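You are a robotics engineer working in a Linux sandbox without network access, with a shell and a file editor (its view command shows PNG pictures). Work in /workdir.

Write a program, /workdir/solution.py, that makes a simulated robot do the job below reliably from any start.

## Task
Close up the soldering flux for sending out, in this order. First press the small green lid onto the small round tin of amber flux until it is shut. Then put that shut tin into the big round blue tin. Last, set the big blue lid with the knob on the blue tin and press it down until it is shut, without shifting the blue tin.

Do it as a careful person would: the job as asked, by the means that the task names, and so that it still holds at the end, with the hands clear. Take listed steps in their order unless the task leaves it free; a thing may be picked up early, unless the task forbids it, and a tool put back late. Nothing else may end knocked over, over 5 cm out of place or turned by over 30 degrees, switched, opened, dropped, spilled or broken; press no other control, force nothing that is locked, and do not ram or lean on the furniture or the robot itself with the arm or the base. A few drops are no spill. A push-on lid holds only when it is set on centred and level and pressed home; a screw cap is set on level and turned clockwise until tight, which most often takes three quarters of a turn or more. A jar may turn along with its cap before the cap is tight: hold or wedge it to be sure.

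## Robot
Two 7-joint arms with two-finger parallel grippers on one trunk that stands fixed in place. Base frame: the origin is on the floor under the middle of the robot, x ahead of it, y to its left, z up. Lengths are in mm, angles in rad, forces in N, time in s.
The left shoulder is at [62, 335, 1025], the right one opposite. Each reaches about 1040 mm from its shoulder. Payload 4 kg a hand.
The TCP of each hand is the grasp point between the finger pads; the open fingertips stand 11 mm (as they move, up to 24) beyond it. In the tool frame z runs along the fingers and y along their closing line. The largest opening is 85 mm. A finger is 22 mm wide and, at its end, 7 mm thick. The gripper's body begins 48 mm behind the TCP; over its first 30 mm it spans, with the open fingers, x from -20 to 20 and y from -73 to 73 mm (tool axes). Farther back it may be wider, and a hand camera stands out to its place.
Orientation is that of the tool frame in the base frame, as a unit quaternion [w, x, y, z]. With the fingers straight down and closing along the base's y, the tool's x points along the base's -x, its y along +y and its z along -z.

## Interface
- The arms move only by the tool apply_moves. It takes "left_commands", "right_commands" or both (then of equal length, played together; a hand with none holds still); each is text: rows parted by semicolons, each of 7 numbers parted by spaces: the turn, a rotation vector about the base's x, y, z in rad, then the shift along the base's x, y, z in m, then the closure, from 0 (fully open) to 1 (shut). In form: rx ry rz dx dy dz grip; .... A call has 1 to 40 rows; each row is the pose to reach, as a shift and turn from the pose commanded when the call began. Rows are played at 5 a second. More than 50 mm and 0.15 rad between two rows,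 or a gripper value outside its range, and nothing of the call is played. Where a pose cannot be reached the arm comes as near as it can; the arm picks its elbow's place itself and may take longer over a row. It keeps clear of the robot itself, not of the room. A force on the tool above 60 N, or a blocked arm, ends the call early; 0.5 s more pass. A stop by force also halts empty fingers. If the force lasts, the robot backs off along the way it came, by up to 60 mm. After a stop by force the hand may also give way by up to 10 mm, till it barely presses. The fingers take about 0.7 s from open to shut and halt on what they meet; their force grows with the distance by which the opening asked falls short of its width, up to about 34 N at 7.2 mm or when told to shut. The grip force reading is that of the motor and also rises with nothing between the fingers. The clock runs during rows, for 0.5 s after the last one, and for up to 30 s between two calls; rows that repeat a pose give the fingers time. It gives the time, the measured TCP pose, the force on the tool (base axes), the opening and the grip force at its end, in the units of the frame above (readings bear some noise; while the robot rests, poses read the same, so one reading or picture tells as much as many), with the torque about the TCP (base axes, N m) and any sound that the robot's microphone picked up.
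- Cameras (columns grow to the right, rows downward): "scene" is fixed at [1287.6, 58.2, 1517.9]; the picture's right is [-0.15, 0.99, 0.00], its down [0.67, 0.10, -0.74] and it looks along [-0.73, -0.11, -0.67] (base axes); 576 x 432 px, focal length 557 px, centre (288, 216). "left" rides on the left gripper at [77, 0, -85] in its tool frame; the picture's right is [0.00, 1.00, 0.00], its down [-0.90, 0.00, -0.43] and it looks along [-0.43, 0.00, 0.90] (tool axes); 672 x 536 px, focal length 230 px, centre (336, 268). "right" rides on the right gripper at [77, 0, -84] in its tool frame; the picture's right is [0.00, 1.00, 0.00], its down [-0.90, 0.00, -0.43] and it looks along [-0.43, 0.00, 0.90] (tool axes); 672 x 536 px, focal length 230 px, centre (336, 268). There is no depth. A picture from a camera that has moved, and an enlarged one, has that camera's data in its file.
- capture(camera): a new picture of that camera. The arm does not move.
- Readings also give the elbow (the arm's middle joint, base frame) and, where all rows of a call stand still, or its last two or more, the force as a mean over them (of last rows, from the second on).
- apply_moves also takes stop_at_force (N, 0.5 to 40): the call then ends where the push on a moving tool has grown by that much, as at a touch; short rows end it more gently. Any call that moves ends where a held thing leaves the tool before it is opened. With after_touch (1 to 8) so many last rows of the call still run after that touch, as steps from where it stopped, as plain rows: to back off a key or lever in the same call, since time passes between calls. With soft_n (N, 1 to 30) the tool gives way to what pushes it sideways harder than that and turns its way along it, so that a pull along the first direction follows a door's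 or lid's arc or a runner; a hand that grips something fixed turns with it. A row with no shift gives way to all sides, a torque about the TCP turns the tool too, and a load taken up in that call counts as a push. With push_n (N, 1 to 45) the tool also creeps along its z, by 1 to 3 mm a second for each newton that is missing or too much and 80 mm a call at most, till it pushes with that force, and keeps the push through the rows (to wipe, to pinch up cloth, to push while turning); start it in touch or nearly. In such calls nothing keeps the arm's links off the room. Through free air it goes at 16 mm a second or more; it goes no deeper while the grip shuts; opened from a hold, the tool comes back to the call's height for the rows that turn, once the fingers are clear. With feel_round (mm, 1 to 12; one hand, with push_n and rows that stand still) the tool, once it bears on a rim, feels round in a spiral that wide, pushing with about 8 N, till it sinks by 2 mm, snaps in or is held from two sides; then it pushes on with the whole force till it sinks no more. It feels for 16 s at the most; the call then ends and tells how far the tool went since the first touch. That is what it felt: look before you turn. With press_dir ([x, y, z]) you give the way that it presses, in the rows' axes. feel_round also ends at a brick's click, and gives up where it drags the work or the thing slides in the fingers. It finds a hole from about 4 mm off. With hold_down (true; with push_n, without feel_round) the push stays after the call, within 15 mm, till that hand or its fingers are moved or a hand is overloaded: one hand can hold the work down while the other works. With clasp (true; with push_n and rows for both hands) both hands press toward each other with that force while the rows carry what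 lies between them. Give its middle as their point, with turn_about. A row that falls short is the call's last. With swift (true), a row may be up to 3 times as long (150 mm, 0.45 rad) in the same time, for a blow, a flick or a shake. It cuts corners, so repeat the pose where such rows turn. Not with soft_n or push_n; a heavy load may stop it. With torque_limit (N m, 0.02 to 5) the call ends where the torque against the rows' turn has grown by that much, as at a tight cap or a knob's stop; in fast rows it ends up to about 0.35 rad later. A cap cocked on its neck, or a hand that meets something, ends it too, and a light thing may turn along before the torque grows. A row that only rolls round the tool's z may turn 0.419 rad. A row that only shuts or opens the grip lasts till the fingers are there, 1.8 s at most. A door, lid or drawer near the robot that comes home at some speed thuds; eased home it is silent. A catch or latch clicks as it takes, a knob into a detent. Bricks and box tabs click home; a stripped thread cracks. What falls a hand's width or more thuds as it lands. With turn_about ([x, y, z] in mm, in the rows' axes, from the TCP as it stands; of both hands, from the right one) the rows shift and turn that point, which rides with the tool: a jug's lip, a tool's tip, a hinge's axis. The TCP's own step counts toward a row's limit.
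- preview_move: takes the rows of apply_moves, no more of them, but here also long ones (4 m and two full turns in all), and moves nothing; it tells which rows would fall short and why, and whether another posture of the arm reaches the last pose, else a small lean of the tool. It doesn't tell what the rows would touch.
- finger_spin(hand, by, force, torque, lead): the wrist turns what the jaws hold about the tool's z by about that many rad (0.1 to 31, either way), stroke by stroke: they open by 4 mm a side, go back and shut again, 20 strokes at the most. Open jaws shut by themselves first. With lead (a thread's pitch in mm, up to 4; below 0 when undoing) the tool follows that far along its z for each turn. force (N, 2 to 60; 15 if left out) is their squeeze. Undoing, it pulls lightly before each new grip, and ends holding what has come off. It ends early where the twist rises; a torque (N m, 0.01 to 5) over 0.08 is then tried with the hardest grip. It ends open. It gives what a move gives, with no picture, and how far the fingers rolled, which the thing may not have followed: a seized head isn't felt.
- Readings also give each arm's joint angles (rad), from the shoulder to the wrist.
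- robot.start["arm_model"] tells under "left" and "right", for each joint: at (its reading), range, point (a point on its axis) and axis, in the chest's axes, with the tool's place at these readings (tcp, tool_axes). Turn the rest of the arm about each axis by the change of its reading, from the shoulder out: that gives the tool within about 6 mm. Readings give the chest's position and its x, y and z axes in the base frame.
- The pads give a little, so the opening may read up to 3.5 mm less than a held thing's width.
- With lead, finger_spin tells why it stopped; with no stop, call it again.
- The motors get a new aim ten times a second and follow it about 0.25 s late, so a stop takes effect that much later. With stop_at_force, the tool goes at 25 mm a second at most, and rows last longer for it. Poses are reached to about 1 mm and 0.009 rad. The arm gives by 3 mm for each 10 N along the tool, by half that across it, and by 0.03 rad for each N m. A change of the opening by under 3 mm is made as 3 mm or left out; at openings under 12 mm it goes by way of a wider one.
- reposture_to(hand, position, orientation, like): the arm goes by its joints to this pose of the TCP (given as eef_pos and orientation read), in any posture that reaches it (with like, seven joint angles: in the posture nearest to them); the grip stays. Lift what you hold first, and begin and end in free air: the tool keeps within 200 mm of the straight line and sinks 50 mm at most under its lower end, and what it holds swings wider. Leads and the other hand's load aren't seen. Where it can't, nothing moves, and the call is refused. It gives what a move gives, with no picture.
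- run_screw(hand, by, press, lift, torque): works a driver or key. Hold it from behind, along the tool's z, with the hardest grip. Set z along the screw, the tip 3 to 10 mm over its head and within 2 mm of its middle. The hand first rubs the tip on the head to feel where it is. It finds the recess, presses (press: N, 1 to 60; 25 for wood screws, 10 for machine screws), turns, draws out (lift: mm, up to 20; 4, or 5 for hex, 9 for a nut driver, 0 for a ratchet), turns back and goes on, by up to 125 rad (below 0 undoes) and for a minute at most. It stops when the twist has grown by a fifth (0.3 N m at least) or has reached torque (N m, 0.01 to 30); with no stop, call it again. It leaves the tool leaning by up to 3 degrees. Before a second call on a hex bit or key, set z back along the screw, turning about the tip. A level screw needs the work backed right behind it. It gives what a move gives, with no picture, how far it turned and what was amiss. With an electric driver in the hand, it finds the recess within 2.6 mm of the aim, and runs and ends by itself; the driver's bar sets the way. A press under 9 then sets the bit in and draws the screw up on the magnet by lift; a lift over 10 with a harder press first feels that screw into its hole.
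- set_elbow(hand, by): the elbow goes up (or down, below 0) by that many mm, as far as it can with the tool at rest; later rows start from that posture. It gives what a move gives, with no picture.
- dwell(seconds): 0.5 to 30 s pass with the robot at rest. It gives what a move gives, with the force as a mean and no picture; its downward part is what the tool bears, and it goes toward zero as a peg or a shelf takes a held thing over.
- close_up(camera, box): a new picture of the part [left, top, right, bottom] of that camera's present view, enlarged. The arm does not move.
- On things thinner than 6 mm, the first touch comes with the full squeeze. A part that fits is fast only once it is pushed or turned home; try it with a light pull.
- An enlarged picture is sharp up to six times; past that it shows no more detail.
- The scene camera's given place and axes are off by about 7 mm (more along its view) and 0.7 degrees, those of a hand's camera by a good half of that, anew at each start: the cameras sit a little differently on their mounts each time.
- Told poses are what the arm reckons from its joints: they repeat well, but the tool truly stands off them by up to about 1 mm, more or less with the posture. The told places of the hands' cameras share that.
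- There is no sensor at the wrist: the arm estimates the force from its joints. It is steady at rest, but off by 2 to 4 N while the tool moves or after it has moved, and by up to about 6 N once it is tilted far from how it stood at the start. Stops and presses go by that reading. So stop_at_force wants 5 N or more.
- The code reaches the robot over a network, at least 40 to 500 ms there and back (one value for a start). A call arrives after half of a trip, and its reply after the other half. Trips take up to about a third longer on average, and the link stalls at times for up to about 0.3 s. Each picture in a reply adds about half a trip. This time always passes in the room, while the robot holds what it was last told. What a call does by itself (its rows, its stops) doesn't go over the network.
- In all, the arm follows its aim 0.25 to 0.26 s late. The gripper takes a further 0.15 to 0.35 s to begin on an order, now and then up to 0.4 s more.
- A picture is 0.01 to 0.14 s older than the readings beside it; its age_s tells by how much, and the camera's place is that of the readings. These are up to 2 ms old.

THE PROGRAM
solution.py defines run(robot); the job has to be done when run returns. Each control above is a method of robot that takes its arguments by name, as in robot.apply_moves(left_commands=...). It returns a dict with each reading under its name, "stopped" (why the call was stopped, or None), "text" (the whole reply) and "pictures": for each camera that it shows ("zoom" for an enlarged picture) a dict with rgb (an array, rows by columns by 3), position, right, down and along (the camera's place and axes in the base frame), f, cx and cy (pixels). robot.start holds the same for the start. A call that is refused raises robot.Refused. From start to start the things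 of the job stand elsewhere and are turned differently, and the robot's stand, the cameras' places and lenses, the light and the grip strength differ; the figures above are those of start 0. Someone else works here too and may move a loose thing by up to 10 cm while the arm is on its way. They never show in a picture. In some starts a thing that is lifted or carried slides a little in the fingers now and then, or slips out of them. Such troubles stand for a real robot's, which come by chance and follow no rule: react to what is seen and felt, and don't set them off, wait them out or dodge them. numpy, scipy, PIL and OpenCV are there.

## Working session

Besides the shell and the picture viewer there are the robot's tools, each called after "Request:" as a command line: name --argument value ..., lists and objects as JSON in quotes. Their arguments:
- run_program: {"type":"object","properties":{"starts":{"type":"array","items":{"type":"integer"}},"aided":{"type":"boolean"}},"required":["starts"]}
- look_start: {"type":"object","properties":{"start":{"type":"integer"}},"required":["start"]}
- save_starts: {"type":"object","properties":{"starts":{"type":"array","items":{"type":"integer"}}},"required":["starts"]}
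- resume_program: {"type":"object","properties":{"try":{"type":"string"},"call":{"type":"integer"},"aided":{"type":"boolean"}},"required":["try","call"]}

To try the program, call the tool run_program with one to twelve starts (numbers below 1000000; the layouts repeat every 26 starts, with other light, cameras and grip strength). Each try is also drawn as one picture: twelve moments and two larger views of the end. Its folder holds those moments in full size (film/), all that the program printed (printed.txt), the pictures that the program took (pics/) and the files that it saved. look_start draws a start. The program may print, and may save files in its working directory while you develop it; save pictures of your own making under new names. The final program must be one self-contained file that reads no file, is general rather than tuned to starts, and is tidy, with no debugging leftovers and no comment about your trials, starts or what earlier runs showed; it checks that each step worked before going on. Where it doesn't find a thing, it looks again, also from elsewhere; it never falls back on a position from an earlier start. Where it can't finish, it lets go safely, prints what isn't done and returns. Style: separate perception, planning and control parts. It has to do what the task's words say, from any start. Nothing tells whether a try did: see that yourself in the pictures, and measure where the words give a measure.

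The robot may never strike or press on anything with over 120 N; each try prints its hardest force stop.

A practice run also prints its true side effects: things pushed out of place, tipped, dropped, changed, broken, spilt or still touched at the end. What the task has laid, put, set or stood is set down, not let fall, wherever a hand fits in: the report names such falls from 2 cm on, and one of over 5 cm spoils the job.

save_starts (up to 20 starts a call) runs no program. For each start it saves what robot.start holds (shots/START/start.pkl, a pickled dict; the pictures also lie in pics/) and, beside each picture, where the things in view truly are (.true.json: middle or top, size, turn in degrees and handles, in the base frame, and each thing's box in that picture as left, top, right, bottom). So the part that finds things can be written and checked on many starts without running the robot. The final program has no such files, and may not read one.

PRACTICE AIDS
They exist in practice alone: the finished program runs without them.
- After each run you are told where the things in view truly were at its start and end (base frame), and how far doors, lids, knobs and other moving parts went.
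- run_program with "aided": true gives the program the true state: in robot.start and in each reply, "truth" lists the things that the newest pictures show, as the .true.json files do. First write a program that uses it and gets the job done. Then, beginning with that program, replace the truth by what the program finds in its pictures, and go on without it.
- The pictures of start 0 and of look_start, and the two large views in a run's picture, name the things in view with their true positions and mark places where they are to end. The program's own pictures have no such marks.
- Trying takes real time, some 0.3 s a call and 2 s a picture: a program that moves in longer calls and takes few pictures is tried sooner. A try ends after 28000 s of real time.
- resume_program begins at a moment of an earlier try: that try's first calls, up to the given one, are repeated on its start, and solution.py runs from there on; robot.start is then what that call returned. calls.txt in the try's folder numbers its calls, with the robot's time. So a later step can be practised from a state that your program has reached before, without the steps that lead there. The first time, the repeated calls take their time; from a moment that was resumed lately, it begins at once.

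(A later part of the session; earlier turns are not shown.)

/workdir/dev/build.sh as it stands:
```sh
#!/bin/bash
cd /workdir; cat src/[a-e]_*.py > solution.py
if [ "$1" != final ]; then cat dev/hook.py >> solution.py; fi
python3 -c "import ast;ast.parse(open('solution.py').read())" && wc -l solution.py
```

```bash
cd /workdir && cat dev/exp_drop.py; echo ------; cat dev/hook.py; echo -----; cat dev/sum.py; cat dev/lg.sh; ls
```

```text
# ---- experiment: let the big lid fall at an offset from the tin's middle
_look = Worker.look
def _lk(self, shape, near=None, span=250.0):
    v0 = Camera.view
    def v(cam):
        x = v0(cam); _SEEN.append(dict(shape=shape.name, view=x.__dict__, wide=x.__dict__, guess=None, true=_TRUE.get(_N[shape.name]), who='look', n=cam.link.robot.n)); return x
    Camera.view = v
    try: return _look(self, shape, near, span)
    finally: Camera.view = v0
Worker.look = _lk
_hold = Worker.hold_over; _done = []
def _h(self, tin_shape, aside):
    if _done: return _hold(self, tin_shape, aside)
    _done.append(1)
    tin = self.known[tin_shape]
    d = OFFSETS[int(round(_KEY[0]))]
    over = at_height(tin.foot, BENCH + tin_shape.height + HEADROOM)
    rotation = self.carry_pose(lambda r: [self.load_place(over, r)], [tin_shape])
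    self.travel(self.load_place(over + d * unit(aside(rotation)), rotation), rotation)
    self.arm.asked_opening = 30.0; self.arm.play([0.0] * 6); self.arm.set_opening(10.0)
    raise Setback('dropped at %d' % d)
Worker.hold_over = _h
_KEY = []
def _jr(self):
    t = _TRUE['spares tin']['centre']
    _KEY.append(min(range(len(TINS)), key=lambda i: apart(TINS[i], t)))
    self.prepare(); self.flux_shut = self.flux_packed = True
    self.persist(self.left, self.shut_blue_tin, lambda: self.blue_shut)
Job.run = _jr
ATTEMPTS = 3
TINS = [(711, -64), (728, 28), (759, 33), (686, 69), (733, 2), (693, -10)]   # starts 0 2 5 6 8 7
OFFSETS = [140, 170, 110, 80, 40, 12]
------


# ---- development logging (not part of the final program)
import sys as _sys, pickle as _pickle, inspect as _inspect
np.set_printoptions(precision=2, suppress=True, linewidth=220)
_LOG = open('log.txt', 'w'); _TRUE = {}; _SEEN = []
_N = {'green lid': 'flux tin lid', 'flux tin': 'flux tin', 'blue lid': 'lid', 'blue tin': 'spares tin'}
def _log(*a): print(*a, file=_LOG, flush=True)
def _who():
    return '<'.join([f.function for f in _inspect.stack(0)[2:9] if f.function not in ('play', 'w', 'call', '<lambda>', 'persist', 'run', '_run', 'pack_flux_tin', '_lk')][:3])
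class _Spy:
    def __init__(s, robot): s._r = robot; s.n = 0; s.start = robot.start; s.Refused = robot.Refused; s.note(robot.start)
    def note(s, r):
        for t in r.get('truth') or []:
            if t['name'] in _N.values():
                old = _TRUE.get(t['name'])
                _TRUE[t['name']] = t
    def __getattr__(s, name):
        def call(**kw):
            r = getattr(s._r, name)(**kw); s.n += 1; s.note(r)
            if name == 'apply_moves':
                n = 'left' if 'left_commands' in kw else 'right'
                ex = [l[:110] for l in r['text'].split('\n') if not l.startswith(('left_', 'right_', 'chest', 'time_s', 'left joints allow', 'right joints allow', 'stops so far'))]
                ex = ['touch' if 'force on the tool changed' in l else l for l in ex]
                _log('#%d t%.0f' % (s.n, r['time_s']), _who(), n[0], r[n + '_eef_pos'], 'F', r[n + '_contact_force'], 'w', r[n + '_gripper_width'], 'j', np.round(r[n + '_joint angles'], 1).tolist()[3:], kw.get('push_n', ''), ex or '')
            elif 'heard' in r['text']: _log('   heard in', name, r['text'][-200:])
            return r
        return call
_sharpen = Camera.sharpen; _enl = Camera.enlarged
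def _e(self, view, shape, sighting):
    v = _enl(self, view, shape, sighting); self._v = v
    return v
def _s(self, view, shape, sighting):
    r = _sharpen(self, view, shape, sighting); t = _TRUE.get(_N[shape.name])
    tr = None if t is None else np.r_[t['centre'][:2], t['centre'][2] - shape.height / 2]
    _SEEN.append(dict(shape=shape.name, view=self._v.__dict__, wide=view.__dict__, guess=(sighting.foot, sighting.axis), true=t, who=_who(), n=self.link.robot.n))
    _log('   see', _who(), shape.name, 'NONE' if r is None else '%s tilt %.1f sup %.2f' % (r.foot, np.degrees(r.tilt), r.support), '' if t is None or r is None else 'err %s truetilt %s' % (r.foot - tr, t['tilt']))
    return r
Camera.sharpen = _s; Camera.enlarged = _e
_cal = calibrate_mount
def calibrate_mount(p):
    m = _cal(p); _log('   mount', None if m is None else (np.degrees(m[:3]), m[3:])); return m
_lu = Arm.line_up
def _l(self, point, target):
    _lu(self, point, target); _log('   lined up err', self.position + self.rotation.apply(point) - target)
Arm.line_up = _l
_print = print
def print(*a, **k):
    _print(*a, **k)
    if 'file' not in k: _print('>>>', *a, file=_LOG, flush=True)
_run = run
def run(robot):
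    try: _run(_Spy(robot))
    finally: _pickle.dump(_SEEN, open('seen.pkl', 'wb'))
-----
import sys,re,glob
for d in sorted(glob.glob('runs/%s_*'%sys.argv[1]),key=lambda s:int(s.split('start')[1])):
    out=[]
    for l in open(d+'/log.txt'):
        m=re.match(r'#(\d+) t\d+ (\S+) . \[(.*?)\] F \[(.*?)\] w (\S+) j \[(.*?)\] (\S*) ?(.*)',l)
        if m:
            n,who,p,F,w,j,push,ex=m.groups(); z=float(p.split(',')[2])
            if who.startswith('lower_until_touch<set_on'): out.append('seat%.1f'%z)
            ex=ex.replace("'touch'",'').strip('[], ')
            if ex: out.append('#%s %s%s:%s'%(n,who.split('<')[0],push,ex.replace("'heard: ","'")[:90]))
        elif l.startswith('>>>'): out.append(l.strip()[3:70])
        elif 'lined' in l: out.append(l.strip()[12:])
        elif 'heard in' in l: out.append(l.strip())
        elif 'NONE' in l: out.append('NONE')
        elif 'see' in l:
            m=re.search(r'err \[(.*?)\] truetilt (\d+)',l); t=re.search(r'tilt (\S+) sup',l)
            if m:
                e=[float(x) for x in m.group(1).split()]
                if max(map(abs,e))>2.5 or float(t.group(1))>0 or int(m.group(2))>2: out.append('<<'+re.sub(' +',' ',l.strip())[4:]+'>>')
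    print(d[5:],' | '.join(out))
#!/bin/bash
# usage: lg.sh run [from] [to]
sed -e 's/ j \[[^]]*\]//' -e 's/shut_flux_tin/SF/; s/pack_flux_tin/PF/; s/shut_blue_tin/SB/; s/lower_until_touch/lower/; s/  */ /g' runs/$1/log.txt | grep -v "move<line_up\|move<calibrate\|move<travel<[a-z_]* [rl] [^\x27]*$\|move<get_ready\|set_opening\|rise_to\|move<hover\|move<move\|move<withdraw" | cut -c1-170 | sed -n "${2:-1},${3:-400}p"
dev
m.png
pics
runs
shots
solution.py
src
start0
```

```bash
cd /workdir && dev/build.sh && cat dev/exp_drop.py >> solution.py
```

```text
1210 solution.py
```

Request:
run_program --starts '[0,2,5,6]' --aided true

```text
start 0: the program ran to its end; ended at 219 s after 101 calls; force stops 0; side effects: none; picture: runs/021_start0/film.png
truly, at the start (base frame, mm): flux tin middle [690.0, -241.0, 769.0], turned 52.0 degrees; spares tin middle [711.0, -64.0, 802.0], turned 17.0 degrees; lid middle [740.0, 250.0, 777.0], turned -90.0 degrees
truly, at the end (base frame, mm): flux tin middle [690.0, -241.0, 769.0], turned 52.0 degrees; spares tin middle [711.0, -64.0, 802.0], turned 17.0 degrees; lid middle [712.0, -64.0, 849.0], turned -12.0 degrees; flux tin lid middle [830.0, -300.0, 764.0], turned -90.0 degrees; six volt battery middle [915.0, 395.0, 813.0], turned -93.0 degrees; torch charging plug middle [688.0, -701.0, 797.0], turned -90.0 degrees; torch slider middle [631.0, -705.0, 792.0], slid to 0.0 (shut 0.0, open 7.0); yellow torch middle [649.0, -705.0, 775.0], turned -90.0 degrees; soldering iron switch middle [649.0, -785.0, 800.0], turned to -12.0 degrees (shut -12.0, open 12.0); black meter lead middle [925.0, 233.0, 763.0]; fan bottom plate middle [1004.0, -464.0, 787.0], turned -68.0 degrees; power strip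 switch middle [740.0, -785.0, 800.0], turned to 12.0 degrees (shut -12.0, open 12.0); worn power switch button middle [981.0, -578.0, 807.0], slid to -0.0 (shut 0.0, open 3.0); worn power switch middle [989.0, -564.0, 805.0], turned -118.0 degrees; black battery wire middle [1011.0, -439.0, 796.0]
truly, parts that move: torch slider slides from 0 (shut) to 7 (open) mm: 0 at the start, 0 to 0 on the way, 0 at the end; soldering iron switch turns from -12 (shut) to 12 (open) degrees: -12 at the start, -12 to -12 on the way, -12 at the end; power strip switch turns from -12 (shut) to 12 (open) degrees: 12 at the start, 12 to 12 on the way, 12 at the end; voltmeter dial turns from 0 (shut) to 90 (open) degrees: 0 at the start, 0 to 0 on the way, 0 at the end; new power switch button slides from 0 (shut) to 3 (open) mm: -0 at the start, -0 to -0 on the way, -0 at the end; worn power switch button slides from 0 (shut) to 3 (open) mm: -0 at the start, -0 to -0 on the way, -0 at the end
Setback: dropped at 140.
Setback: the blue lid did not lie flat.
All three steps are done.

start 2: the program ran to its end; ended at 215 s after 103 calls; force stops 0; side effects: none; picture: runs/021_start2/film.png
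truly, at the start (base frame, mm): flux tin middle [811.0, -386.0, 769.0], turned 126.0 degrees; spares tin middle [728.0, 28.0, 802.0], turned -39.0 degrees; lid middle [740.0, 300.0, 777.0], turned -90.0 degrees
truly, at the end (base frame, mm): flux tin middle [811.0, -386.0, 769.0], turned 126.0 degrees; spares tin middle [728.0, 28.0, 802.0], turned -39.0 degrees; lid middle [728.0, 27.0, 849.0], turned -44.0 degrees; torch charging plug middle [688.0, -651.0, 797.0], turned -90.0 degrees; torch slider middle [631.0, -655.0, 792.0], slid to 0.0 (shut 0.0, open 7.0); yellow torch middle [649.0, -655.0, 775.0], turned -90.0 degrees; flux tin lid middle [830.0, -250.0, 764.0], turned -90.0 degrees; soldering iron switch middle [649.0, -735.0, 800.0], turned to -12.0 degrees (shut -12.0, open 12.0); power strip switch middle [740.0, -735.0, 800.0], turned to 12.0 degrees (shut -12.0, open 12.0); black meter lead middle [925.0, 283.0, 763.0]; worn power switch button middle [981.0, -528.0, 807.0], slid to -0.0 (shut 0.0, open 3.0); fan bottom plate middle [1004.0, -414.0, 787.0], turned -68.0 degrees; worn power switch middle [989.0, -514.0, 805.0], turned -118.0 degrees; soldering iron plug middle [653.0, -808.0, 810.0], turned -90.0 degrees; red battery connector middle [1011.0, -422.0, 807.0], turned -68.0 degrees; black battery wire middle [1011.0, -389.0, 796.0]
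truly, parts that move: torch slider slides from 0 (shut) to 7 (open) mm: 0 at the start, 0 to 0 on the way, 0 at the end; soldering iron switch turns from -12 (shut) to 12 (open) degrees: -12 at the start, -12 to -12 on the way, -12 at the end; power strip switch turns from -12 (shut) to 12 (open) degrees: 12 at the start, 12 to 12 on the way, 12 at the end; voltmeter dial turns from 0 (shut) to 90 (open) degrees: 0 at the start, 0 to 0 on the way, 0 at the end; new power switch button slides from 0 (shut) to 3 (open) mm: -0 at the start, -0 to -0 on the way, -0 at the end; worn power switch button slides from 0 (shut) to 3 (open) mm: -0 at the start, -0 to -0 on the way, -0 at the end
Setback: dropped at 170.
Setback: the blue lid did not lie flat.
All three steps are done.

start 5: the program ran to its end; ended at 196 s after 103 calls; force stops 0; side effects: none; picture: runs/021_start5/film.png
truly, at the start (base frame, mm): flux tin middle [811.0, -357.0, 769.0], turned -74.0 degrees; spares tin middle [759.0, 33.0, 802.0], turned 96.0 degrees; lid middle [790.0, 300.0, 777.0], turned -90.0 degrees
truly, at the end (base frame, mm): flux tin middle [811.0, -357.0, 769.0], turned -74.0 degrees; spares tin middle [759.0, 33.0, 802.0], turned 96.0 degrees; lid middle [759.0, 33.0, 849.0], turned -114.0 degrees; torch slider middle [681.0, -655.0, 792.0], slid to 0.0 (shut 0.0, open 7.0); torch charging plug middle [738.0, -651.0, 797.0], turned -90.0 degrees; yellow torch middle [699.0, -655.0, 775.0], turned -90.0 degrees; soldering iron switch middle [699.0, -735.0, 800.0], turned to -12.0 degrees (shut -12.0, open 12.0); flux tin lid middle [880.0, -250.0, 764.0], turned -90.0 degrees; power strip switch middle [791.0, -735.0, 800.0], turned to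 12.0 degrees (shut -12.0, open 12.0); soldering iron plug middle [703.0, -808.0, 810.0], turned -90.0 degrees
truly, parts that move: torch slider slides from 0 (shut) to 7 (open) mm: 0 at the start, 0 to 0 on the way, 0 at the end; soldering iron switch turns from -12 (shut) to 12 (open) degrees: -12 at the start, -12 to -12 on the way, -12 at the end; power strip switch turns from -12 (shut) to 12 (open) degrees: 12 at the start, 12 to 12 on the way, 12 at the end; voltmeter dial turns from 0 (shut) to 90 (open) degrees: 0 at the start, 0 to 0 on the way, 0 at the end; new power switch button slides from 0 (shut) to 3 (open) mm: -0 at the start, -0 to -0 on the way, -0 at the end; brass wool slides from 0 (shut) to 11 (open) mm: -0 at the start, -0 to -0 on the way, -0 at the end
Setback: dropped at 110.
Setback: the blue lid did not lie flat.
All three steps are done.

start 6: the program ran to its end; ended at 224 s after 101 calls; force stops 0; side effects: none; picture: runs/021_start6/film.png
truly, at the start (base frame, mm): flux tin middle [677.0, -160.0, 769.0], turned -24.0 degrees; spares tin middle [686.0, 69.0, 802.0], turned -80.0 degrees; lid middle [740.0, 300.0, 777.0], turned -90.0 degrees
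truly, at the end (base frame, mm): flux tin middle [677.0, -160.0, 769.0], turned -24.0 degrees; spares tin middle [686.0, 69.0, 802.0], turned -80.0 degrees; lid middle [686.0, 68.0, 849.0], turned 6.0 degrees; torch charging plug middle [688.0, -651.0, 797.0], turned -90.0 degrees; torch slider middle [631.0, -655.0, 792.0], slid to 0.0 (shut 0.0, open 7.0); yellow torch middle [649.0, -655.0, 775.0], turned -90.0 degrees; six volt battery middle [915.0, 445.0, 813.0], turned -93.0 degrees; flux tin lid middle [830.0, -250.0, 764.0], turned -90.0 degrees; soldering iron switch middle [649.0, -735.0, 800.0], turned to -12.0 degrees (shut -12.0, open 12.0); power strip switch middle [740.0, -735.0, 800.0], turned to 12.0 degrees (shut -12.0, open 12.0); black meter lead middle [925.0, 283.0, 763.0]; worn power switch button middle [981.0, -528.0, 807.0], slid to -0.0 (shut 0.0, open 3.0); fan bottom plate middle [1004.0, -414.0, 787.0], turned -68.0 degrees; worn power switch middle [989.0, -514.0, 805.0], turned -118.0 degrees; soldering iron plug middle [653.0, -808.0, 810.0], turned -90.0 degrees; black battery wire middle [1011.0, -389.0, 796.0]
truly, parts that move: torch slider slides from 0 (shut) to 7 (open) mm: 0 at the start, 0 to 0 on the way, 0 at the end; soldering iron switch turns from -12 (shut) to 12 (open) degrees: -12 at the start, -12 to -12 on the way, -12 at the end; power strip switch turns from -12 (shut) to 12 (open) degrees: 12 at the start, 12 to 12 on the way, 12 at the end; voltmeter dial turns from 0 (shut) to 90 (open) degrees: 0 at the start, 0 to 0 on the way, 0 at the end; new power switch button slides from 0 (shut) to 3 (open) mm: -0 at the start, -0 to -0 on the way, -0 at the end; worn power switch button slides from 0 (shut) to 3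 (open) mm: -0 at the start, -0 to -0 on the way, -0 at the end
Setback: dropped at 80.
Setback: the blue lid did not lie flat.
All three steps are done.
```

```bash
cd /workdir && dev/build.sh && python3 dev/sum.py 021; cat dev/slide.py
```

```text
1210 solution.py
021_start0 <<look<search<approach blue lid [740.13 250.65 759.96] tilt 0.9 sup 0.66 err [ 0.13 0.65 -0.04] truetilt 0>> |  Setback: dropped at 140. | <<look<search<shut_blue_tin blue lid [722.26 63.01 810.72] tilt 28.8 sup 0.70 err [-0.74 -7.99 2.72] truetilt 30>> | <<look<search<approach blue lid [722.46 64.33 810.53] tilt 29.4 sup 0.74 err [-0.54 -6.67 2.53] truetilt 30>> | <<check_load<take<shut_blue_tin blue lid [723.14 65.09 810.81] tilt 29.6 sup 0.70 err [ 0.14 -5.91 2.81] truetilt 30>> |  Setback: the blue lid did not lie flat. | <<look<search<approach blue lid [741.31 251.66 759.97] tilt 0.9 sup 0.65 err [ 0.31 0.66 -0.03] truetilt 0>> |  [ 0.17  0.21 -0.01] | seat877.3 | #83 set_opening:'snap' |  All three steps are done.
021_start2 <<look<search<shut_blue_tin blue lid [740.06 299.09 759.67] tilt 0.7 sup 1.00 err [ 0.06 -0.91 -0.33] truetilt 0>> |  Setback: dropped at 170. | <<look<search<shut_blue_tin blue lid [734.45 184.7 805.9 ] tilt 26.1 sup 0.82 err [-0.55 -8.3 1.9 ] truetilt 27>> | <<look<search<approach blue lid [734.8 185.31 806.23] tilt 26.6 sup 0.81 err [-0.2 -7.69 2.23] truetilt 27>> | <<check_load<take<shut_blue_tin blue lid [735.38 185.88 806.61] tilt 26.9 sup 0.73 err [ 0.38 -7.12 2.61] truetilt 27>> |  Setback: the blue lid did not lie flat. |  [ 0.08 -0.03 -0.5 ] | seat877.2 | #85 set_opening:'snap' |  All three steps are done.
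021_start5  Setback: dropped at 110. | <<look<search<shut_blue_tin blue lid [773.36 156.52 811.05] tilt 28.2 sup 0.70 err [ -0.64 -11.48 3.05] truetilt 30>> | <<look<search<approach blue lid [773.35 158.6 810.43] tilt 29.3 sup 0.72 err [-0.65 -9.4 2.43] truetilt 30>> | <<check_load<take<shut_blue_tin blue lid [772.57 159.77 810.56] tilt 29.4 sup 0.74 err [-0.43 -8.23 2.56] truetilt 30>> |  Setback: the blue lid did not lie flat. |  [ 0.19  0.06 -0.33] | seat877.2 | #85 set_opening:'snap' |  All three steps are done.
021_start6 <<look<search<shut_blue_tin blue lid [740.31 300.21 760.6 ] tilt 1.0 sup 1.00 err [0.31 0.21 0.6 ] truetilt 0>> |  Setback: dropped at 80. | <<look<search<shut_blue_tin blue lid [710.86 195.63 811.76] tilt 27.4 sup 0.59 err [ -1.14 -10.37 4.76] truetilt 29>> | <<look<search<approach blue lid [710.15 198.35 810.61] tilt 28.8 sup 0.75 err [-1.85 -7.65 3.61] truetilt 29>> | <<check_load<take<shut_blue_tin blue lid [709.34 199.03 810.81] tilt 29.1 sup 0.72 err [-1.66 -6.97 3.81] truetilt 29>> |  Setback: the blue lid did not lie flat. |  [-0.12 -0.22  0.53] | seat878.5 | #83 set_opening:'snap' |  All three steps are done.
import sys,re,glob
for pat in sys.argv[1:]:
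  for d in sorted(glob.glob('runs/%s_*'%pat),key=lambda s:int(s.split('start')[1])):
    out=[];z=None;z0=None
    for l in open(d+'/log.txt'):
        m=re.match(r'#(\d+) t(\d+) (\S+) . \[(.*?)\]',l)
        if m:
            z=float(m.group(4).split(',')[2]); t=int(m.group(2))
            if 'left the tool' in l: out.append('DROP@%ds'%(t-t0))
        m=re.search(r'see check_load<(\w+)\S* (\w+) lid \[(.*?)\].*truetilt (\d+)',l)
        if m:
            rel=float(m.group(3).split()[2])-z
            if m.group(1)=='take': z0=rel; t0=t; out.append('| '+m.group(2)[0]+':')
            else: out.append('%.1f'%(rel-z0)+('/%s°'%m.group(4) if int(m.group(4)) else ''))
    print(d[5:],' '.join(out))
```

Request:
run_program --starts '[53,54,55,56,57,58,59,60]' --aided true

```text
start 53: the program ran to its end; ended at 276 s after 149 calls; force stops 0; side effects: none; picture: runs/022_start53/film.png
truly, at the start (base frame, mm): flux tin middle [700.0, -266.0, 769.0], turned 166.0 degrees; spares tin middle [742.0, -35.0, 802.0], turned 162.0 degrees; lid middle [740.0, 350.0, 777.0], turned -90.0 degrees
truly, at the end (base frame, mm): spares tin middle [742.0, -35.0, 802.0], turned 162.0 degrees; lid middle [743.0, -36.0, 849.0], turned -120.0 degrees; torch slider middle [631.0, -605.0, 792.0], slid to 0.0 (shut 0.0, open 7.0); torch charging plug middle [688.0, -601.0, 797.0], turned -90.0 degrees; yellow torch middle [649.0, -605.0, 775.0], turned -90.0 degrees; soldering iron switch middle [649.0, -685.0, 800.0], turned to -12.0 degrees (shut -12.0, open 12.0); power strip switch middle [740.0, -685.0, 800.0], turned to 12.0 degrees (shut -12.0, open 12.0); soldering iron plug middle [653.0, -758.0, 810.0], turned -90.0 degrees; black meter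 lead middle [925.0, 333.0, 763.0]; power strip cord middle [845.0, -685.0, 790.0]; power strip plug middle [743.0, -758.0, 810.0], turned -90.0 degrees; worn power switch button middle [981.0, -478.0, 807.0], slid to -0.0 (shut 0.0, open 3.0); charger lead middle [915.0, -611.0, 778.0]; worn power switch middle [989.0, -464.0, 805.0], turned -118.0 degrees; fan bottom plate middle [1004.0, -364.0, 787.0], turned -68.0 degrees
truly, parts that move: soldering iron switch turns from -12 (shut) to 12 (open) degrees: -12 at the start, -12 to -12 on the way, -12 at the end; power strip switch turns from -12 (shut) to 12 (open) degrees: 12 at the start, 12 to 12 on the way, 12 at the end; new power switch button slides from 0 (shut) to 3 (open) mm: -0 at the start, -0 to -0 on the way, -0 at the end; worn power switch button slides from 0 (shut) to 3 (open) mm: -0 at the start, -0 to -0 on the way, -0 at the end; torch slider slides from 0 (shut) to 7 (open) mm: 0 at the start, 0 to 0 on the way, 0 at the end; fan speed slider slides from 0 (shut) to 5 (open) mm: 0 at the start, 0 to 0 on the way, 0 at the end; voltmeter dial turns from 0 (shut) to 90 (open) degrees: 0 at the start, 0 to 0 on the way, 0 at the end
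All three steps are done.

start 54: the program ran to its end; ended at 466 s after 253 calls; force stops 0; side effects: none; picture: runs/022_start54/film.png
truly, at the start (base frame, mm): flux tin middle [811.0, -386.0, 769.0], turned 126.0 degrees; spares tin middle [728.0, 28.0, 802.0], turned -39.0 degrees; lid middle [740.0, 300.0, 777.0], turned -90.0 degrees
truly, at the end (base frame, mm): spares tin middle [728.0, 28.0, 802.0], turned -39.0 degrees; lid middle [728.0, 28.0, 849.0], turned -108.0 degrees; torch charging plug middle [688.0, -651.0, 797.0], turned -90.0 degrees; torch slider middle [631.0, -655.0, 792.0], slid to 0.0 (shut 0.0, open 7.0); yellow torch middle [649.0, -655.0, 775.0], turned -90.0 degrees; soldering iron switch middle [649.0, -735.0, 800.0], turned to -12.0 degrees (shut -12.0, open 12.0); power strip switch middle [741.0, -735.0, 800.0], turned to 12.0 degrees (shut -12.0, open 12.0); black meter lead middle [925.0, 283.0, 763.0]; worn power switch button middle [981.0, -528.0, 807.0], slid to -0.0 (shut 0.0, open 3.0); fan bottom plate middle [1004.0, -414.0, 787.0], turned -68.0 degrees; worn power switch middle [989.0, -514.0, 805.0], turned -118.0 degrees; soldering iron plug middle [653.0, -808.0, 810.0], turned -90.0 degrees; red battery connector middle [1011.0, -422.0, 807.0], turned -68.0 degrees; black battery wire middle [1011.0, -388.0, 796.0]; power strip cord middle [845.0, -735.0, 790.0]; charger lead middle [915.0, -661.0, 778.0]
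truly, parts that move: soldering iron switch turns from -12 (shut) to 12 (open) degrees: -12 at the start, -12 to -12 on the way, -12 at the end; power strip switch turns from -12 (shut) to 12 (open) degrees: 12 at the start, 12 to 12 on the way, 12 at the end; new power switch button slides from 0 (shut) to 3 (open) mm: -0 at the start, -0 to -0 on the way, -0 at the end; voltmeter dial turns from 0 (shut) to 90 (open) degrees: 0 at the start, 0 to 0 on the way, 0 at the end; worn power switch button slides from 0 (shut) to 3 (open) mm: -0 at the start, -0 to -0 on the way, -0 at the end; fan speed slider slides from 0 (shut) to 5 (open) mm: 0 at the start, 0 to 0 on the way, 0 at the end; night lamp slider slides from 0 (shut) to 5 (open) mm: 0 at the start, 0 to 0 on the way, 0 at the end; torch slider slides from 0 (shut) to 7 (open) mm: 0 at the start, 0 to 0 on the way, 0 at the end
Setback: the right hand was stopped on its way (stopped in row 15 (right hand): the held thing left the tool; the commanded pose is now the measured one).
Setback: the green lid did not lie flat.
Setback: the left hand was stopped on its way (stopped in row 8 (left hand): the held thing left the tool; the commanded pose is now the measured one).
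Setback: the left hand was stopped on its way (stopped in row 8 (left hand): the held thing left the tool; the commanded pose is now the measured one).
Setback: the left hand was stopped on its way (stopped in row 6 (left hand): the held thing left the tool; the commanded pose is now the measured one).
All three steps are done.

start 55: the program ran to its end; ended at 295 s after 146 calls; force stops 0; side effects: none; picture: runs/022_start55/film.png
truly, at the start (base frame, mm): flux tin middle [782.0, -135.0, 769.0], turned 78.0 degrees; spares tin middle [728.0, 64.0, 802.0], turned 177.0 degrees; lid middle [740.0, 300.0, 777.0], turned -90.0 degrees
truly, at the end (base frame, mm): spares tin middle [728.0, 64.0, 802.0], turned 177.0 degrees; lid middle [728.0, 64.0, 849.0], turned -109.0 degrees; torch charging plug middle [688.0, -651.0, 797.0], turned -90.0 degrees; torch slider middle [631.0, -655.0, 792.0], slid to 0.0 (shut 0.0, open 7.0); yellow torch middle [649.0, -655.0, 775.0], turned -90.0 degrees; six volt battery middle [915.0, 445.0, 813.0], turned -93.0 degrees; soldering iron switch middle [649.0, -735.0, 800.0], turned to -12.0 degrees (shut -12.0, open 12.0); power strip switch middle [740.0, -735.0, 800.0], turned to 12.0 degrees (shut -12.0, open 12.0); six volt battery middle [975.0, 441.0, 813.0], turned -89.0 degrees; black meter lead middle [925.0, 283.0, 763.0]; worn power switch button middle [981.0, -528.0, 807.0], slid to -0.0 (shut 0.0, open 3.0); fan bottom plate middle [1004.0, -414.0, 787.0], turned -68.0 degrees; worn power switch middle [989.0, -514.0, 805.0], turned -118.0 degrees; soldering iron plug middle [653.0, -808.0, 810.0], turned -90.0 degrees; red battery connector middle [1011.0, -422.0, 807.0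], turned -68.0 degrees; power strip cord middle [845.0, -735.0, 790.0]
truly, parts that move: torch slider slides from 0 (shut) to 7 (open) mm: 0 at the start, 0 to 0 on the way, 0 at the end; soldering iron switch turns from -12 (shut) to 12 (open) degrees: -12 at the start, -12 to -12 on the way, -12 at the end; power strip switch turns from -12 (shut) to 12 (open) degrees: 12 at the start, 12 to 12 on the way, 12 at the end; new power switch button slides from 0 (shut) to 3 (open) mm: -0 at the start, -0 to -0 on the way, -0 at the end; voltmeter dial turns from 0 (shut) to 90 (open) degrees: 0 at the start, 0 to 0 on the way, 0 at the end; brass wool slides from 0 (shut) to 11 (open) mm: -0 at the start, -0 to -0 on the way, -0 at the end; worn power switch button slides from 0 (shut) to 3 (open) mm: -0 at the start, -0 to -0 on the way, -0 at the end
All three steps are done.

start 56: the program ran to its end; ended at 323 s after 149 calls; force stops 0; side effects: none; picture: runs/022_start56/film.png
truly, at the start (base frame, mm): flux tin middle [804.0, -196.0, 769.0], turned -103.0 degrees; spares tin middle [682.0, -28.0, 802.0], turned 99.0 degrees; lid middle [690.0, 250.0, 777.0], turned -90.0 degrees
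truly, at the end (base frame, mm): spares tin middle [682.0, -28.0, 802.0], turned 99.0 degrees; lid middle [682.0, -29.0, 849.0], turned -113.0 degrees; torch charging plug middle [638.0, -701.0, 797.0], turned -90.0 degrees; torch slider middle [581.0, -705.0, 792.0], slid to 0.0 (shut 0.0, open 7.0); yellow torch middle [599.0, -705.0, 775.0], turned -90.0 degrees; fan bottom plate middle [954.0, -464.0, 787.0], turned -68.0 degrees; black meter lead middle [875.0, 233.0, 763.0]; red battery connector middle [961.0, -472.0, 807.0], turned -68.0 degrees; black battery wire middle [961.0, -439.0, 796.0]; worn power switch button middle [931.0, -578.0, 807.0], slid to -0.0 (shut 0.0, open 3.0); worn power switch middle [939.0, -564.0, 805.0], turned -118.0 degrees; red battery wire middle [973.0, -460.0, 815.0]; fan control board middle [969.0, -529.0, 807.0], turned -118.0 degrees; soldering iron switch middle [599.0, -785.0, 800.0], turned to -12.0 degrees (shut -12.0, open 12.0); new power switch button middle [896.0, -215.0, 765.0], slid to -0.0 (shut 0.0, open 3.0); new power switch middle [907.0, -228.0, 766.0], turned 130.0 degrees
truly, parts that move: torch slider slides from 0 (shut) to 7 (open) mm: 0 at the start, 0 to 0 on the way, 0 at the end; soldering iron switch turns from -12 (shut) to 12 (open) degrees: -12 at the start, -12 to -12 on the way, -12 at the end; new power switch button slides from 0 (shut) to 3 (open) mm: -0 at the start, -0 to -0 on the way, -0 at the end; worn power switch button slides from 0 (shut) to 3 (open) mm: -0 at the start, -0 to -0 on the way, -0 at the end; voltmeter dial turns from 0 (shut) to 90 (open) degrees: 0 at the start, 0 to 0 on the way, 0 at the end
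All three steps are done.

start 57: the program ran to its end; ended at 278 s after 150 calls; force stops 0; side effects: none; picture: runs/022_start57/film.png
truly, at the start (base frame, mm): flux tin middle [811.0, -357.0, 769.0], turned -74.0 degrees; spares tin middle [759.0, 33.0, 802.0], turned 96.0 degrees; lid middle [790.0, 300.0, 777.0], turned -90.0 degrees
truly, at the end (base frame, mm): spares tin middle [759.0, 33.0, 802.0], turned 96.0 degrees; lid middle [759.0, 32.0, 849.0], turned -111.0 degrees; torch slider middle [681.0, -655.0, 792.0], slid to 0.0 (shut 0.0, open 7.0); torch charging plug middle [738.0, -651.0, 797.0], turned -90.0 degrees; yellow torch middle [699.0, -655.0, 775.0], turned -90.0 degrees; soldering iron switch middle [699.0, -735.0, 800.0], turned to -12.0 degrees (shut -12.0, open 12.0); six volt battery middle [965.0, 445.0, 813.0], turned -93.0 degrees; power strip switch middle [790.0, -735.0, 800.0], turned to 12.0 degrees (shut -12.0, open 12.0); soldering iron plug middle [703.0, -808.0, 810.0], turned -90.0 degrees
truly, parts that move: torch slider slides from 0 (shut) to 7 (open) mm: 0 at the start, 0 to 0 on the way, 0 at the end; soldering iron switch turns from -12 (shut) to 12 (open) degrees: -12 at the start, -12 to -12 on the way, -12 at the end; power strip switch turns from -12 (shut) to 12 (open) degrees: 12 at the start, 12 to 12 on the way, 12 at the end; new power switch button slides from 0 (shut) to 3 (open) mm: -0 at the start, -0 to -0 on the way, -0 at the end; worn power switch button slides from 0 (shut) to 3 (open) mm: -0 at the start, -0 to -0 on the way, -0 at the end; voltmeter dial turns from 0 (shut) to 90 (open) degrees: 0 at the start, 0 to 0 on the way, 0 at the end; fan speed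 slider slides from 0 (shut) to 5 (open) mm: 0 at the start, 0 to 0 on the way, 0 at the end; brass wool slides from 0 (shut) to 11 (open) mm: -0 at the start, -0 to -0 on the way, -0 at the end
All three steps are done.

start 58: the program ran to its end; ended at 321 s after 163 calls; force stops 0; side effects: none; picture: runs/022_start58/film.png
truly, at the start (base frame, mm): flux tin middle [677.0, -160.0, 769.0], turned -24.0 degrees; spares tin middle [686.0, 69.0, 802.0], turned -80.0 degrees; lid middle [740.0, 300.0, 777.0], turned -90.0 degrees
truly, at the end (base frame, mm): spares tin middle [686.0, 69.0, 802.0], turned -80.0 degrees; lid middle [686.0, 69.0, 849.0], turned -109.0 degrees; torch charging plug middle [688.0, -651.0, 797.0], turned -90.0 degrees; torch slider middle [631.0, -655.0, 792.0], slid to 0.0 (shut 0.0, open 7.0); yellow torch middle [649.0, -655.0, 775.0], turned -90.0 degrees; six volt battery middle [915.0, 445.0, 813.0], turned -93.0 degrees; soldering iron switch middle [649.0, -735.0, 800.0], turned to -12.0 degrees (shut -12.0, open 12.0); power strip switch middle [740.0, -735.0, 800.0], turned to 12.0 degrees (shut -12.0, open 12.0); six volt battery middle [975.0, 441.0, 813.0], turned -89.0 degrees; black meter lead middle [925.0, 283.0, 763.0]; worn power switch button middle [981.0, -528.0, 807.0], slid to -0.0 (shut 0.0, open 3.0); fan bottom plate middle [1004.0, -414.0, 787.0], turned -68.0 degrees; worn power switch middle [989.0, -514.0, 805.0], turned -118.0 degrees; soldering iron plug middle [653.0, -808.0, 810.0], turned -90.0 degrees; red battery connector middle [1011.0, -422.0, 807.0], turned -68.0 degrees; power strip cord middle [845.0, -735.0, 790.0]
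truly, parts that move: torch slider slides from 0 (shut) to 7 (open) mm: 0 at the start, 0 to 0 on the way, 0 at the end; soldering iron switch turns from -12 (shut) to 12 (open) degrees: -12 at the start, -12 to -12 on the way, -12 at the end; power strip switch turns from -12 (shut) to 12 (open) degrees: 12 at the start, 12 to 12 on the way, 12 at the end; new power switch button slides from 0 (shut) to 3 (open) mm: -0 at the start, -0 to -0 on the way, -0 at the end; voltmeter dial turns from 0 (shut) to 90 (open) degrees: 0 at the start, 0 to 0 on the way, 0 at the end; brass wool slides from 0 (shut) to 11 (open) mm: -0 at the start, -0 to -0 on the way, -0 at the end; worn power switch button slides from 0 (shut) to 3 (open) mm: -0 at the start, -0 to -0 on the way, -0 at the end
Setback: the left hand was stopped on its way (stopped in row 7 (left hand): the held thing left the tool; the commanded pose is now the measured one).
All three steps are done.

start 59: the program ran to its end; ended at 259 s after 146 calls; force stops 0; side effects: none; picture: runs/022_start59/film.png
truly, at the start (base frame, mm): flux tin middle [597.0, -197.0, 769.0], turned 21.0 degrees; spares tin middle [693.0, -10.0, 802.0], turned 179.0 degrees; lid middle [690.0, 350.0, 777.0], turned -90.0 degrees
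truly, at the end (base frame, mm): spares tin middle [693.0, -10.0, 802.0], turned 179.0 degrees; lid middle [693.0, -10.0, 848.0], turned -120.0 degrees; torch charging plug middle [638.0, -601.0, 797.0], turned -90.0 degrees; torch slider middle [581.0, -605.0, 792.0], slid to 0.0 (shut 0.0, open 7.0); yellow torch middle [599.0, -605.0, 775.0], turned -90.0 degrees; six volt battery middle [865.0, 495.0, 813.0], turned -93.0 degrees; soldering iron switch middle [599.0, -685.0, 800.0], turned to -12.0 degrees (shut -12.0, open 12.0); power strip switch middle [691.0, -685.0, 800.0], turned to 12.0 degrees (shut -12.0, open 12.0); black meter lead middle [875.0, 333.0, 763.0]; six volt battery middle [925.0, 491.0, 813.0], turned -89.0 degrees; worn power switch button middle [931.0, -478.0, 807.0], slid to -0.0 (shut 0.0, open 3.0); worn power switch middle [939.0, -464.0, 805.0], turned -118.0 degrees; power strip cord middle [795.0, -685.0, 790.0]; charger lead middle [865.0, -611.0, 778.0]; fan bottom plate middle [954.0, -364.0, 787.0], turned -68.0 degrees; soldering iron plug middle [603.0, -758.0, 810.0], turned -90.0 degrees
truly, parts that move: voltmeter dial turns from 0 (shut) to 90 (open) degrees: 0 at the start, 0 to 0 on the way, 0 at the end; torch slider slides from 0 (shut) to 7 (open) mm: 0 at the start, 0 to 0 on the way, 0 at the end; soldering iron switch turns from -12 (shut) to 12 (open) degrees: -12 at the start, -12 to -12 on the way, -12 at the end; power strip switch turns from -12 (shut) to 12 (open) degrees: 12 at the start, 12 to 12 on the way, 12 at the end; new power switch button slides from 0 (shut) to 3 (open) mm: -0 at the start, -0 to -0 on the way, -0 at the end; worn power switch button slides from 0 (shut) to 3 (open) mm: -0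 at the start, -0 to -0 on the way, -0 at the end; fan speed slider slides from 0 (shut) to 5 (open) mm: 0 at the start, 0 to 0 on the way, 0 at the end; brass wool slides from 0 (shut) to 11 (open) mm: -0 at the start, -0 to -0 on the way, -0 at the end
All three steps are done.

start 60: the program ran to its end; ended at 295 s after 143 calls; force stops 0; side effects: none; picture: runs/022_start60/film.png
truly, at the start (base frame, mm): flux tin middle [757.0, -270.0, 769.0], turned 134.0 degrees; spares tin middle [733.0, 2.0, 802.0], turned -5.0 degrees; lid middle [790.0, 300.0, 777.0], turned -90.0 degrees
truly, at the end (base frame, mm): spares tin middle [733.0, 2.0, 802.0], turned -5.0 degrees; lid middle [733.0, 1.0, 849.0], turned -113.0 degrees; torch slider middle [681.0, -655.0, 792.0], slid to 0.0 (shut 0.0, open 7.0); torch charging plug middle [738.0, -651.0, 797.0], turned -90.0 degrees; yellow torch middle [699.0, -655.0, 775.0], turned -90.0 degrees; soldering iron switch middle [699.0, -735.0, 800.0], turned to -12.0 degrees (shut -12.0, open 12.0); power strip switch middle [790.0, -735.0, 800.0], turned to 12.0 degrees (shut -12.0, open 12.0); soldering iron plug middle [703.0, -808.0, 810.0], turned -90.0 degrees
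truly, parts that move: soldering iron switch turns from -12 (shut) to 12 (open) degrees: -12 at the start, -12 to -12 on the way, -12 at the end; power strip switch turns from -12 (shut) to 12 (open) degrees: 12 at the start, 12 to 12 on the way, 12 at the end; new power switch button slides from 0 (shut) to 3 (open) mm: -0 at the start, -0 to -0 on the way, -0 at the end; torch slider slides from 0 (shut) to 7 (open) mm: 0 at the start, 0 to 0 on the way, 0 at the end; worn power switch button slides from 0 (shut) to 3 (open) mm: -0 at the start, -0 to -0 on the way, -0 at the end; voltmeter dial turns from 0 (shut) to 90 (open) degrees: 0 at the start, 0 to 0 on the way, 0 at the end; brass wool slides from 0 (shut) to 11 (open) mm: -0 at the start, -0 to -0 on the way, -0 at the end
All three steps are done.
```

```bash
cd /workdir && python3 dev/sum.py 022 | cut -c1-1500; python3 dev/slide.py 022
```

```text
022_start53 seat794.6 | #44 lower_until_touch:'snap' | <<look<search<shut_blue_tin blue lid [738.19 349.92 760.15] tilt 0.6 sup 1.00 err [-1.81 -0.08 0.15] truetilt 0>> |  [ 0.1  -0.65  0.2 ] | seat876.7 | #131 set_opening:'snap' | <<look<search<approach blue lid [740.23 -34.75 832.84] tilt 0.0 sup 0.70 err [-2.77 1.25 0.84] truetilt 0>> | <<look<search<shut_blue_tin blue lid [740.21 -34.8 832.82] tilt 0.0 sup 0.70 err [-2.79 1.2 0.82] truetilt 0>> |  All three steps are done.
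022_start54 #34 move:'stopped in row 15 (right hand): the held thing left the tool; the commanded pose is now t |  Setback: the right hand was stopped on its way (stopped in row 15  | <<look<search<shut_flux_tin green lid [ 768.8 -374.84 769.27] tilt 20.2 sup 1.00 err [-0.2 0.16 -0.73] truetilt 20>> | <<look<search<approach green lid [ 769.58 -375.13 770.51] tilt 16.3 sup 0.85 err [ 0.58 -0.13 0.51] truetilt 20>> | <<check_load<take<shut_flux_tin green lid [ 770.03 -374.87 769.46] tilt 15.7 sup 0.78 err [ 1.03 0.13 -0.54] truetilt 20>> |  Setback: the green lid did not lie flat. | seat795.2 | #104 push17:'snap' | #164 move:'stopped in row 8 (left hand): the held thing left the tool; the commanded pose is now the |  Setback: the left hand was stopped on its way (stopped in row 8 (l | #183 move:'stopped in row 8 (left hand): the held thing left the tool; the commanded pose is now the |  Setback: the left hand was stopped on its way (stopped in row 8 (l | #202 move:'stopped in row 6 (left hand): the held thing left the tool; the commanded pose is now the |  Setback: the left hand was stopped on its way (stopped in row 6 (l |  [0.16 0.2  0.15] | seat876.8 | #235 set_opening:'snap' |  All three steps are done.
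022_start55 seat795.3 | #56 push24:'snap' | <<look<search<shut_blue_tin blue lid [740.06 298.88 759.58] tilt 1.2 sup 1.00 err [ 0.06 -1.12 -0.42] truetilt 0>> |  [-0.01  0.14 -0.08] | seat877.7 | #128 set_opening:'snap' | <<look<search<shut_blue_tin blue lid [728.59 62.25 831.82] tilt 0.6 sup 0.72 err [ 0.59 -1.75 -0.18] truetilt 0>> |  All three steps are done.
022_start56 seat795.9 | #55 push17:'snap' |  [-0.5  -0.44 -0.1 ] | seat877.4 | #131 set_opening:'snap' |  All three steps are done.
022_start57 seat798.7 | <<look<search<approach green lid [ 812.32 -356.38 775.12] tilt 0.0 sup 0.71 err [-0.68 0.62 -0.88] truetilt 6>> | #56 push24:'snap' | <<check_load<load_is_level<hold_over blue lid [756. 35.76 862.99] tilt 2.1 sup 0.69 err [-1. 1.76 0.99] truetilt 2>> |  [-0.19 -0.07  0.42] | seat879.8 | #132 set_opening:'snap' |  All three steps are done.
022_start58 seat795.9 | #56 push24:'snap' | #115 move:'stopped in row 7 (left hand): the held thing left the tool; the commanded pose is now the |  Setback: the left hand was stopped on its way (stopped in row 7 (l |  [-0.24  0.05 -0.17] | seat877.1 | #145 set_opening:'snap' | <<look<search<approach blue lid [687.7 69.54 832.31] tilt 0.6 sup 0.70 err [1.7 0.54 0.31] truetilt 0>> | <<look<search<shut_blue_tin blue lid [687.91 69.3 832.36] tilt 0.6 sup 0.70 err [1.91 0.3 0.36] truetilt 0>> |  All three steps are done.
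022_start59 seat795.0 | #44 lower_until_touch:'snap' | <<look<search<shut_blue_tin blue lid [690.05 348.97 759.66] tilt 0.6 sup 1.00 err [ 0.05 -1.03 -0.34] truetilt 0>> |  [ 0.13 -0.25 -0.54] | seat878.5 | #136 lower_until_touch:'snap' |  All three steps are done.
022_start60 seat796.0 | #55 push17:'snap' |  [-0.24 -0.14  0.1 ] | seat876.5 | #125 set_opening:'snap' |  All three steps are done.
022_start53 | g: 0.2 | g: 0.3 | b: 0.0
022_start54 | g: DROP@7s | g: | g: -0.4 | g: -0.5 | b: DROP@3s | b: DROP@3s | b: DROP@3s | b: -0.3
022_start55 | g: -0.2 | g: -0.2 | b: 0.2
022_start56 | g: -0.1 | g: 0.1 | b: 0.5
022_start57 | g: -0.1 | g: 0.3 | b: -3.8/2° -3.3
022_start58 | g: -0.5 | g: 0.0 | b: DROP@3s | b: 0.4
022_start59 | g: 0.2 | g: 0.1 | b: -0.1
022_start60 | g: -0.2 | g: -0.5 | b: 0.0
```

```bash
cd /workdir && dev/lg.sh 022_start54 | grep -n "left the tool\|>>>\|check_load\|take" | cut -c1-190 | head -70
```

```text
8:#27 t64 move<approach<take r [829.0, -249.6, 794.6] F [1.7, 0.3, 0.1] w 69.2 
9:#28 t67 lower<take<SF r [829.5, -250.0, 779.2] F [1.1, 0.0, 0.8] w 69.2 ['touch']
10:#29 t68 move<take<SF r [828.9, -249.5, 781.5] F [1.3, -0.3, -0.2] w 69.2 
11: see check_load<take<SF green lid [ 828.85 -249.32 760.03] tilt 0.0 sup 0.94 err [-1.15 0.68 0.03] truetilt 0
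12:#34 t77 move<go_over<travel r [765.3, -383.1, 821.5] F [1.5, 0.1, -0.7] w 46.4 ['stopped in row 15 (right hand): the held thing left the tool; the commanded pose is now t
13:>>> Setback: the right hand was stopped on its way (stopped in row 15 (right hand): the held thing left the tool; the commanded pose is now the measured one).
20:#49 t103 move<approach<take r [766.6, -374.5, 806.1] F [2.1, 0.1, -0.8] w 69.2 
21:#50 t107 lower<take<SF r [766.7, -374.6, 779.2] F [0.6, -1.1, 0.2] w 69.2 ['touch']
22:#51 t108 move<take<SF r [767.0, -374.4, 782.4] F [0.8, 0.3, -1.5] w 69.2 
23: see check_load<take<SF green lid [ 770.03 -374.87 769.46] tilt 15.7 sup 0.78 err [ 1.03 0.13 -0.54] truetilt 20
24:>>> Setback: the green lid did not lie flat.
35:#76 t150 move<approach<take r [829.0, -250.6, 794.8] F [1.1, -0.5, 0.0] w 69.2 
36:#77 t153 lower<take<SF r [829.3, -251.1, 779.2] F [1.4, -0.6, 0.8] w 69.2 ['touch']
37:#78 t155 move<take<SF r [829.0, -250.8, 781.7] F [0.9, -0.1, 0.0] w 69.2 
38: see check_load<take<SF green lid [ 828.25 -250.45 760.04] tilt 0.0 sup 0.95 err [-1.75 0.55 0.04] truetilt 0
42: see check_load<load_is_level<hold_over green lid [ 810.32 -385.48 799.24] tilt 0.0 sup 0.96 err [-1.68 0.52 0.24] truetilt 0
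61:#116 t215 move<approach<take r [808.8, -384.5, 807.0] F [1.6, -0.1, -0.2] w 68.8 
62:#117 t219 lower<take<lift_flux_tin r [809.3, -384.3, 779.1] F [0.9, 0.8, -0.1] w 69.2 ['touch']
63:#118 t220 move<take<lift_flux_tin r [809.4, -384.4, 781.7] F [0.7, -0.7, -0.4] w 68.8 
64: see check_load<take<lift_flux_tin green lid [ 811.47 -384.41 772.2 ] tilt 0.0 sup 0.95 err [-1.53 0.59 0.2 ] truetilt 0
68: see check_load<lower_into_blue_tin green lid [735.64 33.53 882.42] tilt 0.0 sup 0.92 err [-1.36 0.53 -0.58] truetilt 0
78:#158 t301 move<approach<take l [735.9, 302.0, 827.2] F [-0.7, 1.1, 0.3] w 46.4 
79:#159 t305 lower<take<SB l [736.3, 301.2, 802.3] F [-1.4, 0.4, 1.4] w 46.4 ['touch']
80:#160 t306 move<take<SB l [735.8, 301.2, 804.8] F [-1.1, 1.0, 1.1] w 46.4 
81: see check_load<take<SB blue lid [737.94 302.38 761.13] tilt 0.0 sup 0.69 err [-2.06 1.38 1.13] truetilt 0
82:>>> Setback: the left hand was stopped on its way (stopped in row 8 (left hand): the held thing left the tool; the commanded pose is now the measured one).
89:#177 t333 move<approach<take l [736.5, 303.0, 826.9] F [-1.4, 1.8, 1.4] w 46.4 
90:#178 t337 lower<take<SB l [736.8, 303.3, 802.3] F [-2.5, 1.8, -0.2] w 46.4 ['touch']
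91:#179 t338 move<take<SB l [736.6, 303.5, 804.5] F [-2.0, 0.8, -0.8] w 46.4 
92: see check_load<take<SB blue lid [738.41 304.29 761.29] tilt 0.0 sup 0.69 err [-1.59 1.29 1.29] truetilt 0
93:>>> Setback: the left hand was stopped on its way (stopped in row 8 (left hand): the held thing left the tool; the commanded pose is now the measured one).
100:#196 t365 move<approach<take l [736.2, 303.2, 827.1] F [-1.3, 1.1, 0.2] w 46.4 
101:#197 t369 lower<take<SB l [736.9, 302.7, 802.3] F [-1.9, -0.1, 1.5] w 46.4 ['touch']
102:#198 t370 move<take<SB l [736.6, 302.9, 804.2] F [-1.4, 0.5, 1.4] w 46.4 
103: see check_load<take<SB blue lid [738.37 303.61 760.98] tilt 0.0 sup 0.69 err [-1.63 0.61 0.98] truetilt 0
104:>>> Setback: the left hand was stopped on its way (stopped in row 6 (left hand): the held thing left the tool; the commanded pose is now the measured one).
111:#216 t397 move<approach<take l [735.3, 304.8, 827.1] F [-0.7, 0.0, 1.2] w 46.4 
112:#217 t401 lower<take<SB l [735.4, 304.7, 802.3] F [-1.6, 0.4, 2.7] w 46.4 ['touch']
113:#218 t402 move<take<SB l [735.3, 304.9, 804.5] F [-0.5, 0.9, 1.2] w 46.4 
114: see check_load<take<SB blue lid [737.19 305.38 761.23] tilt 0.0 sup 0.69 err [-1.81 1.38 1.23] truetilt 0
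118: see check_load<load_is_level<hold_over blue lid [725.86 28.64 866.32] tilt 0.0 sup 0.68 err [-2.14 1.64 1.32] truetilt 0
132:>>> All three steps are done.
```

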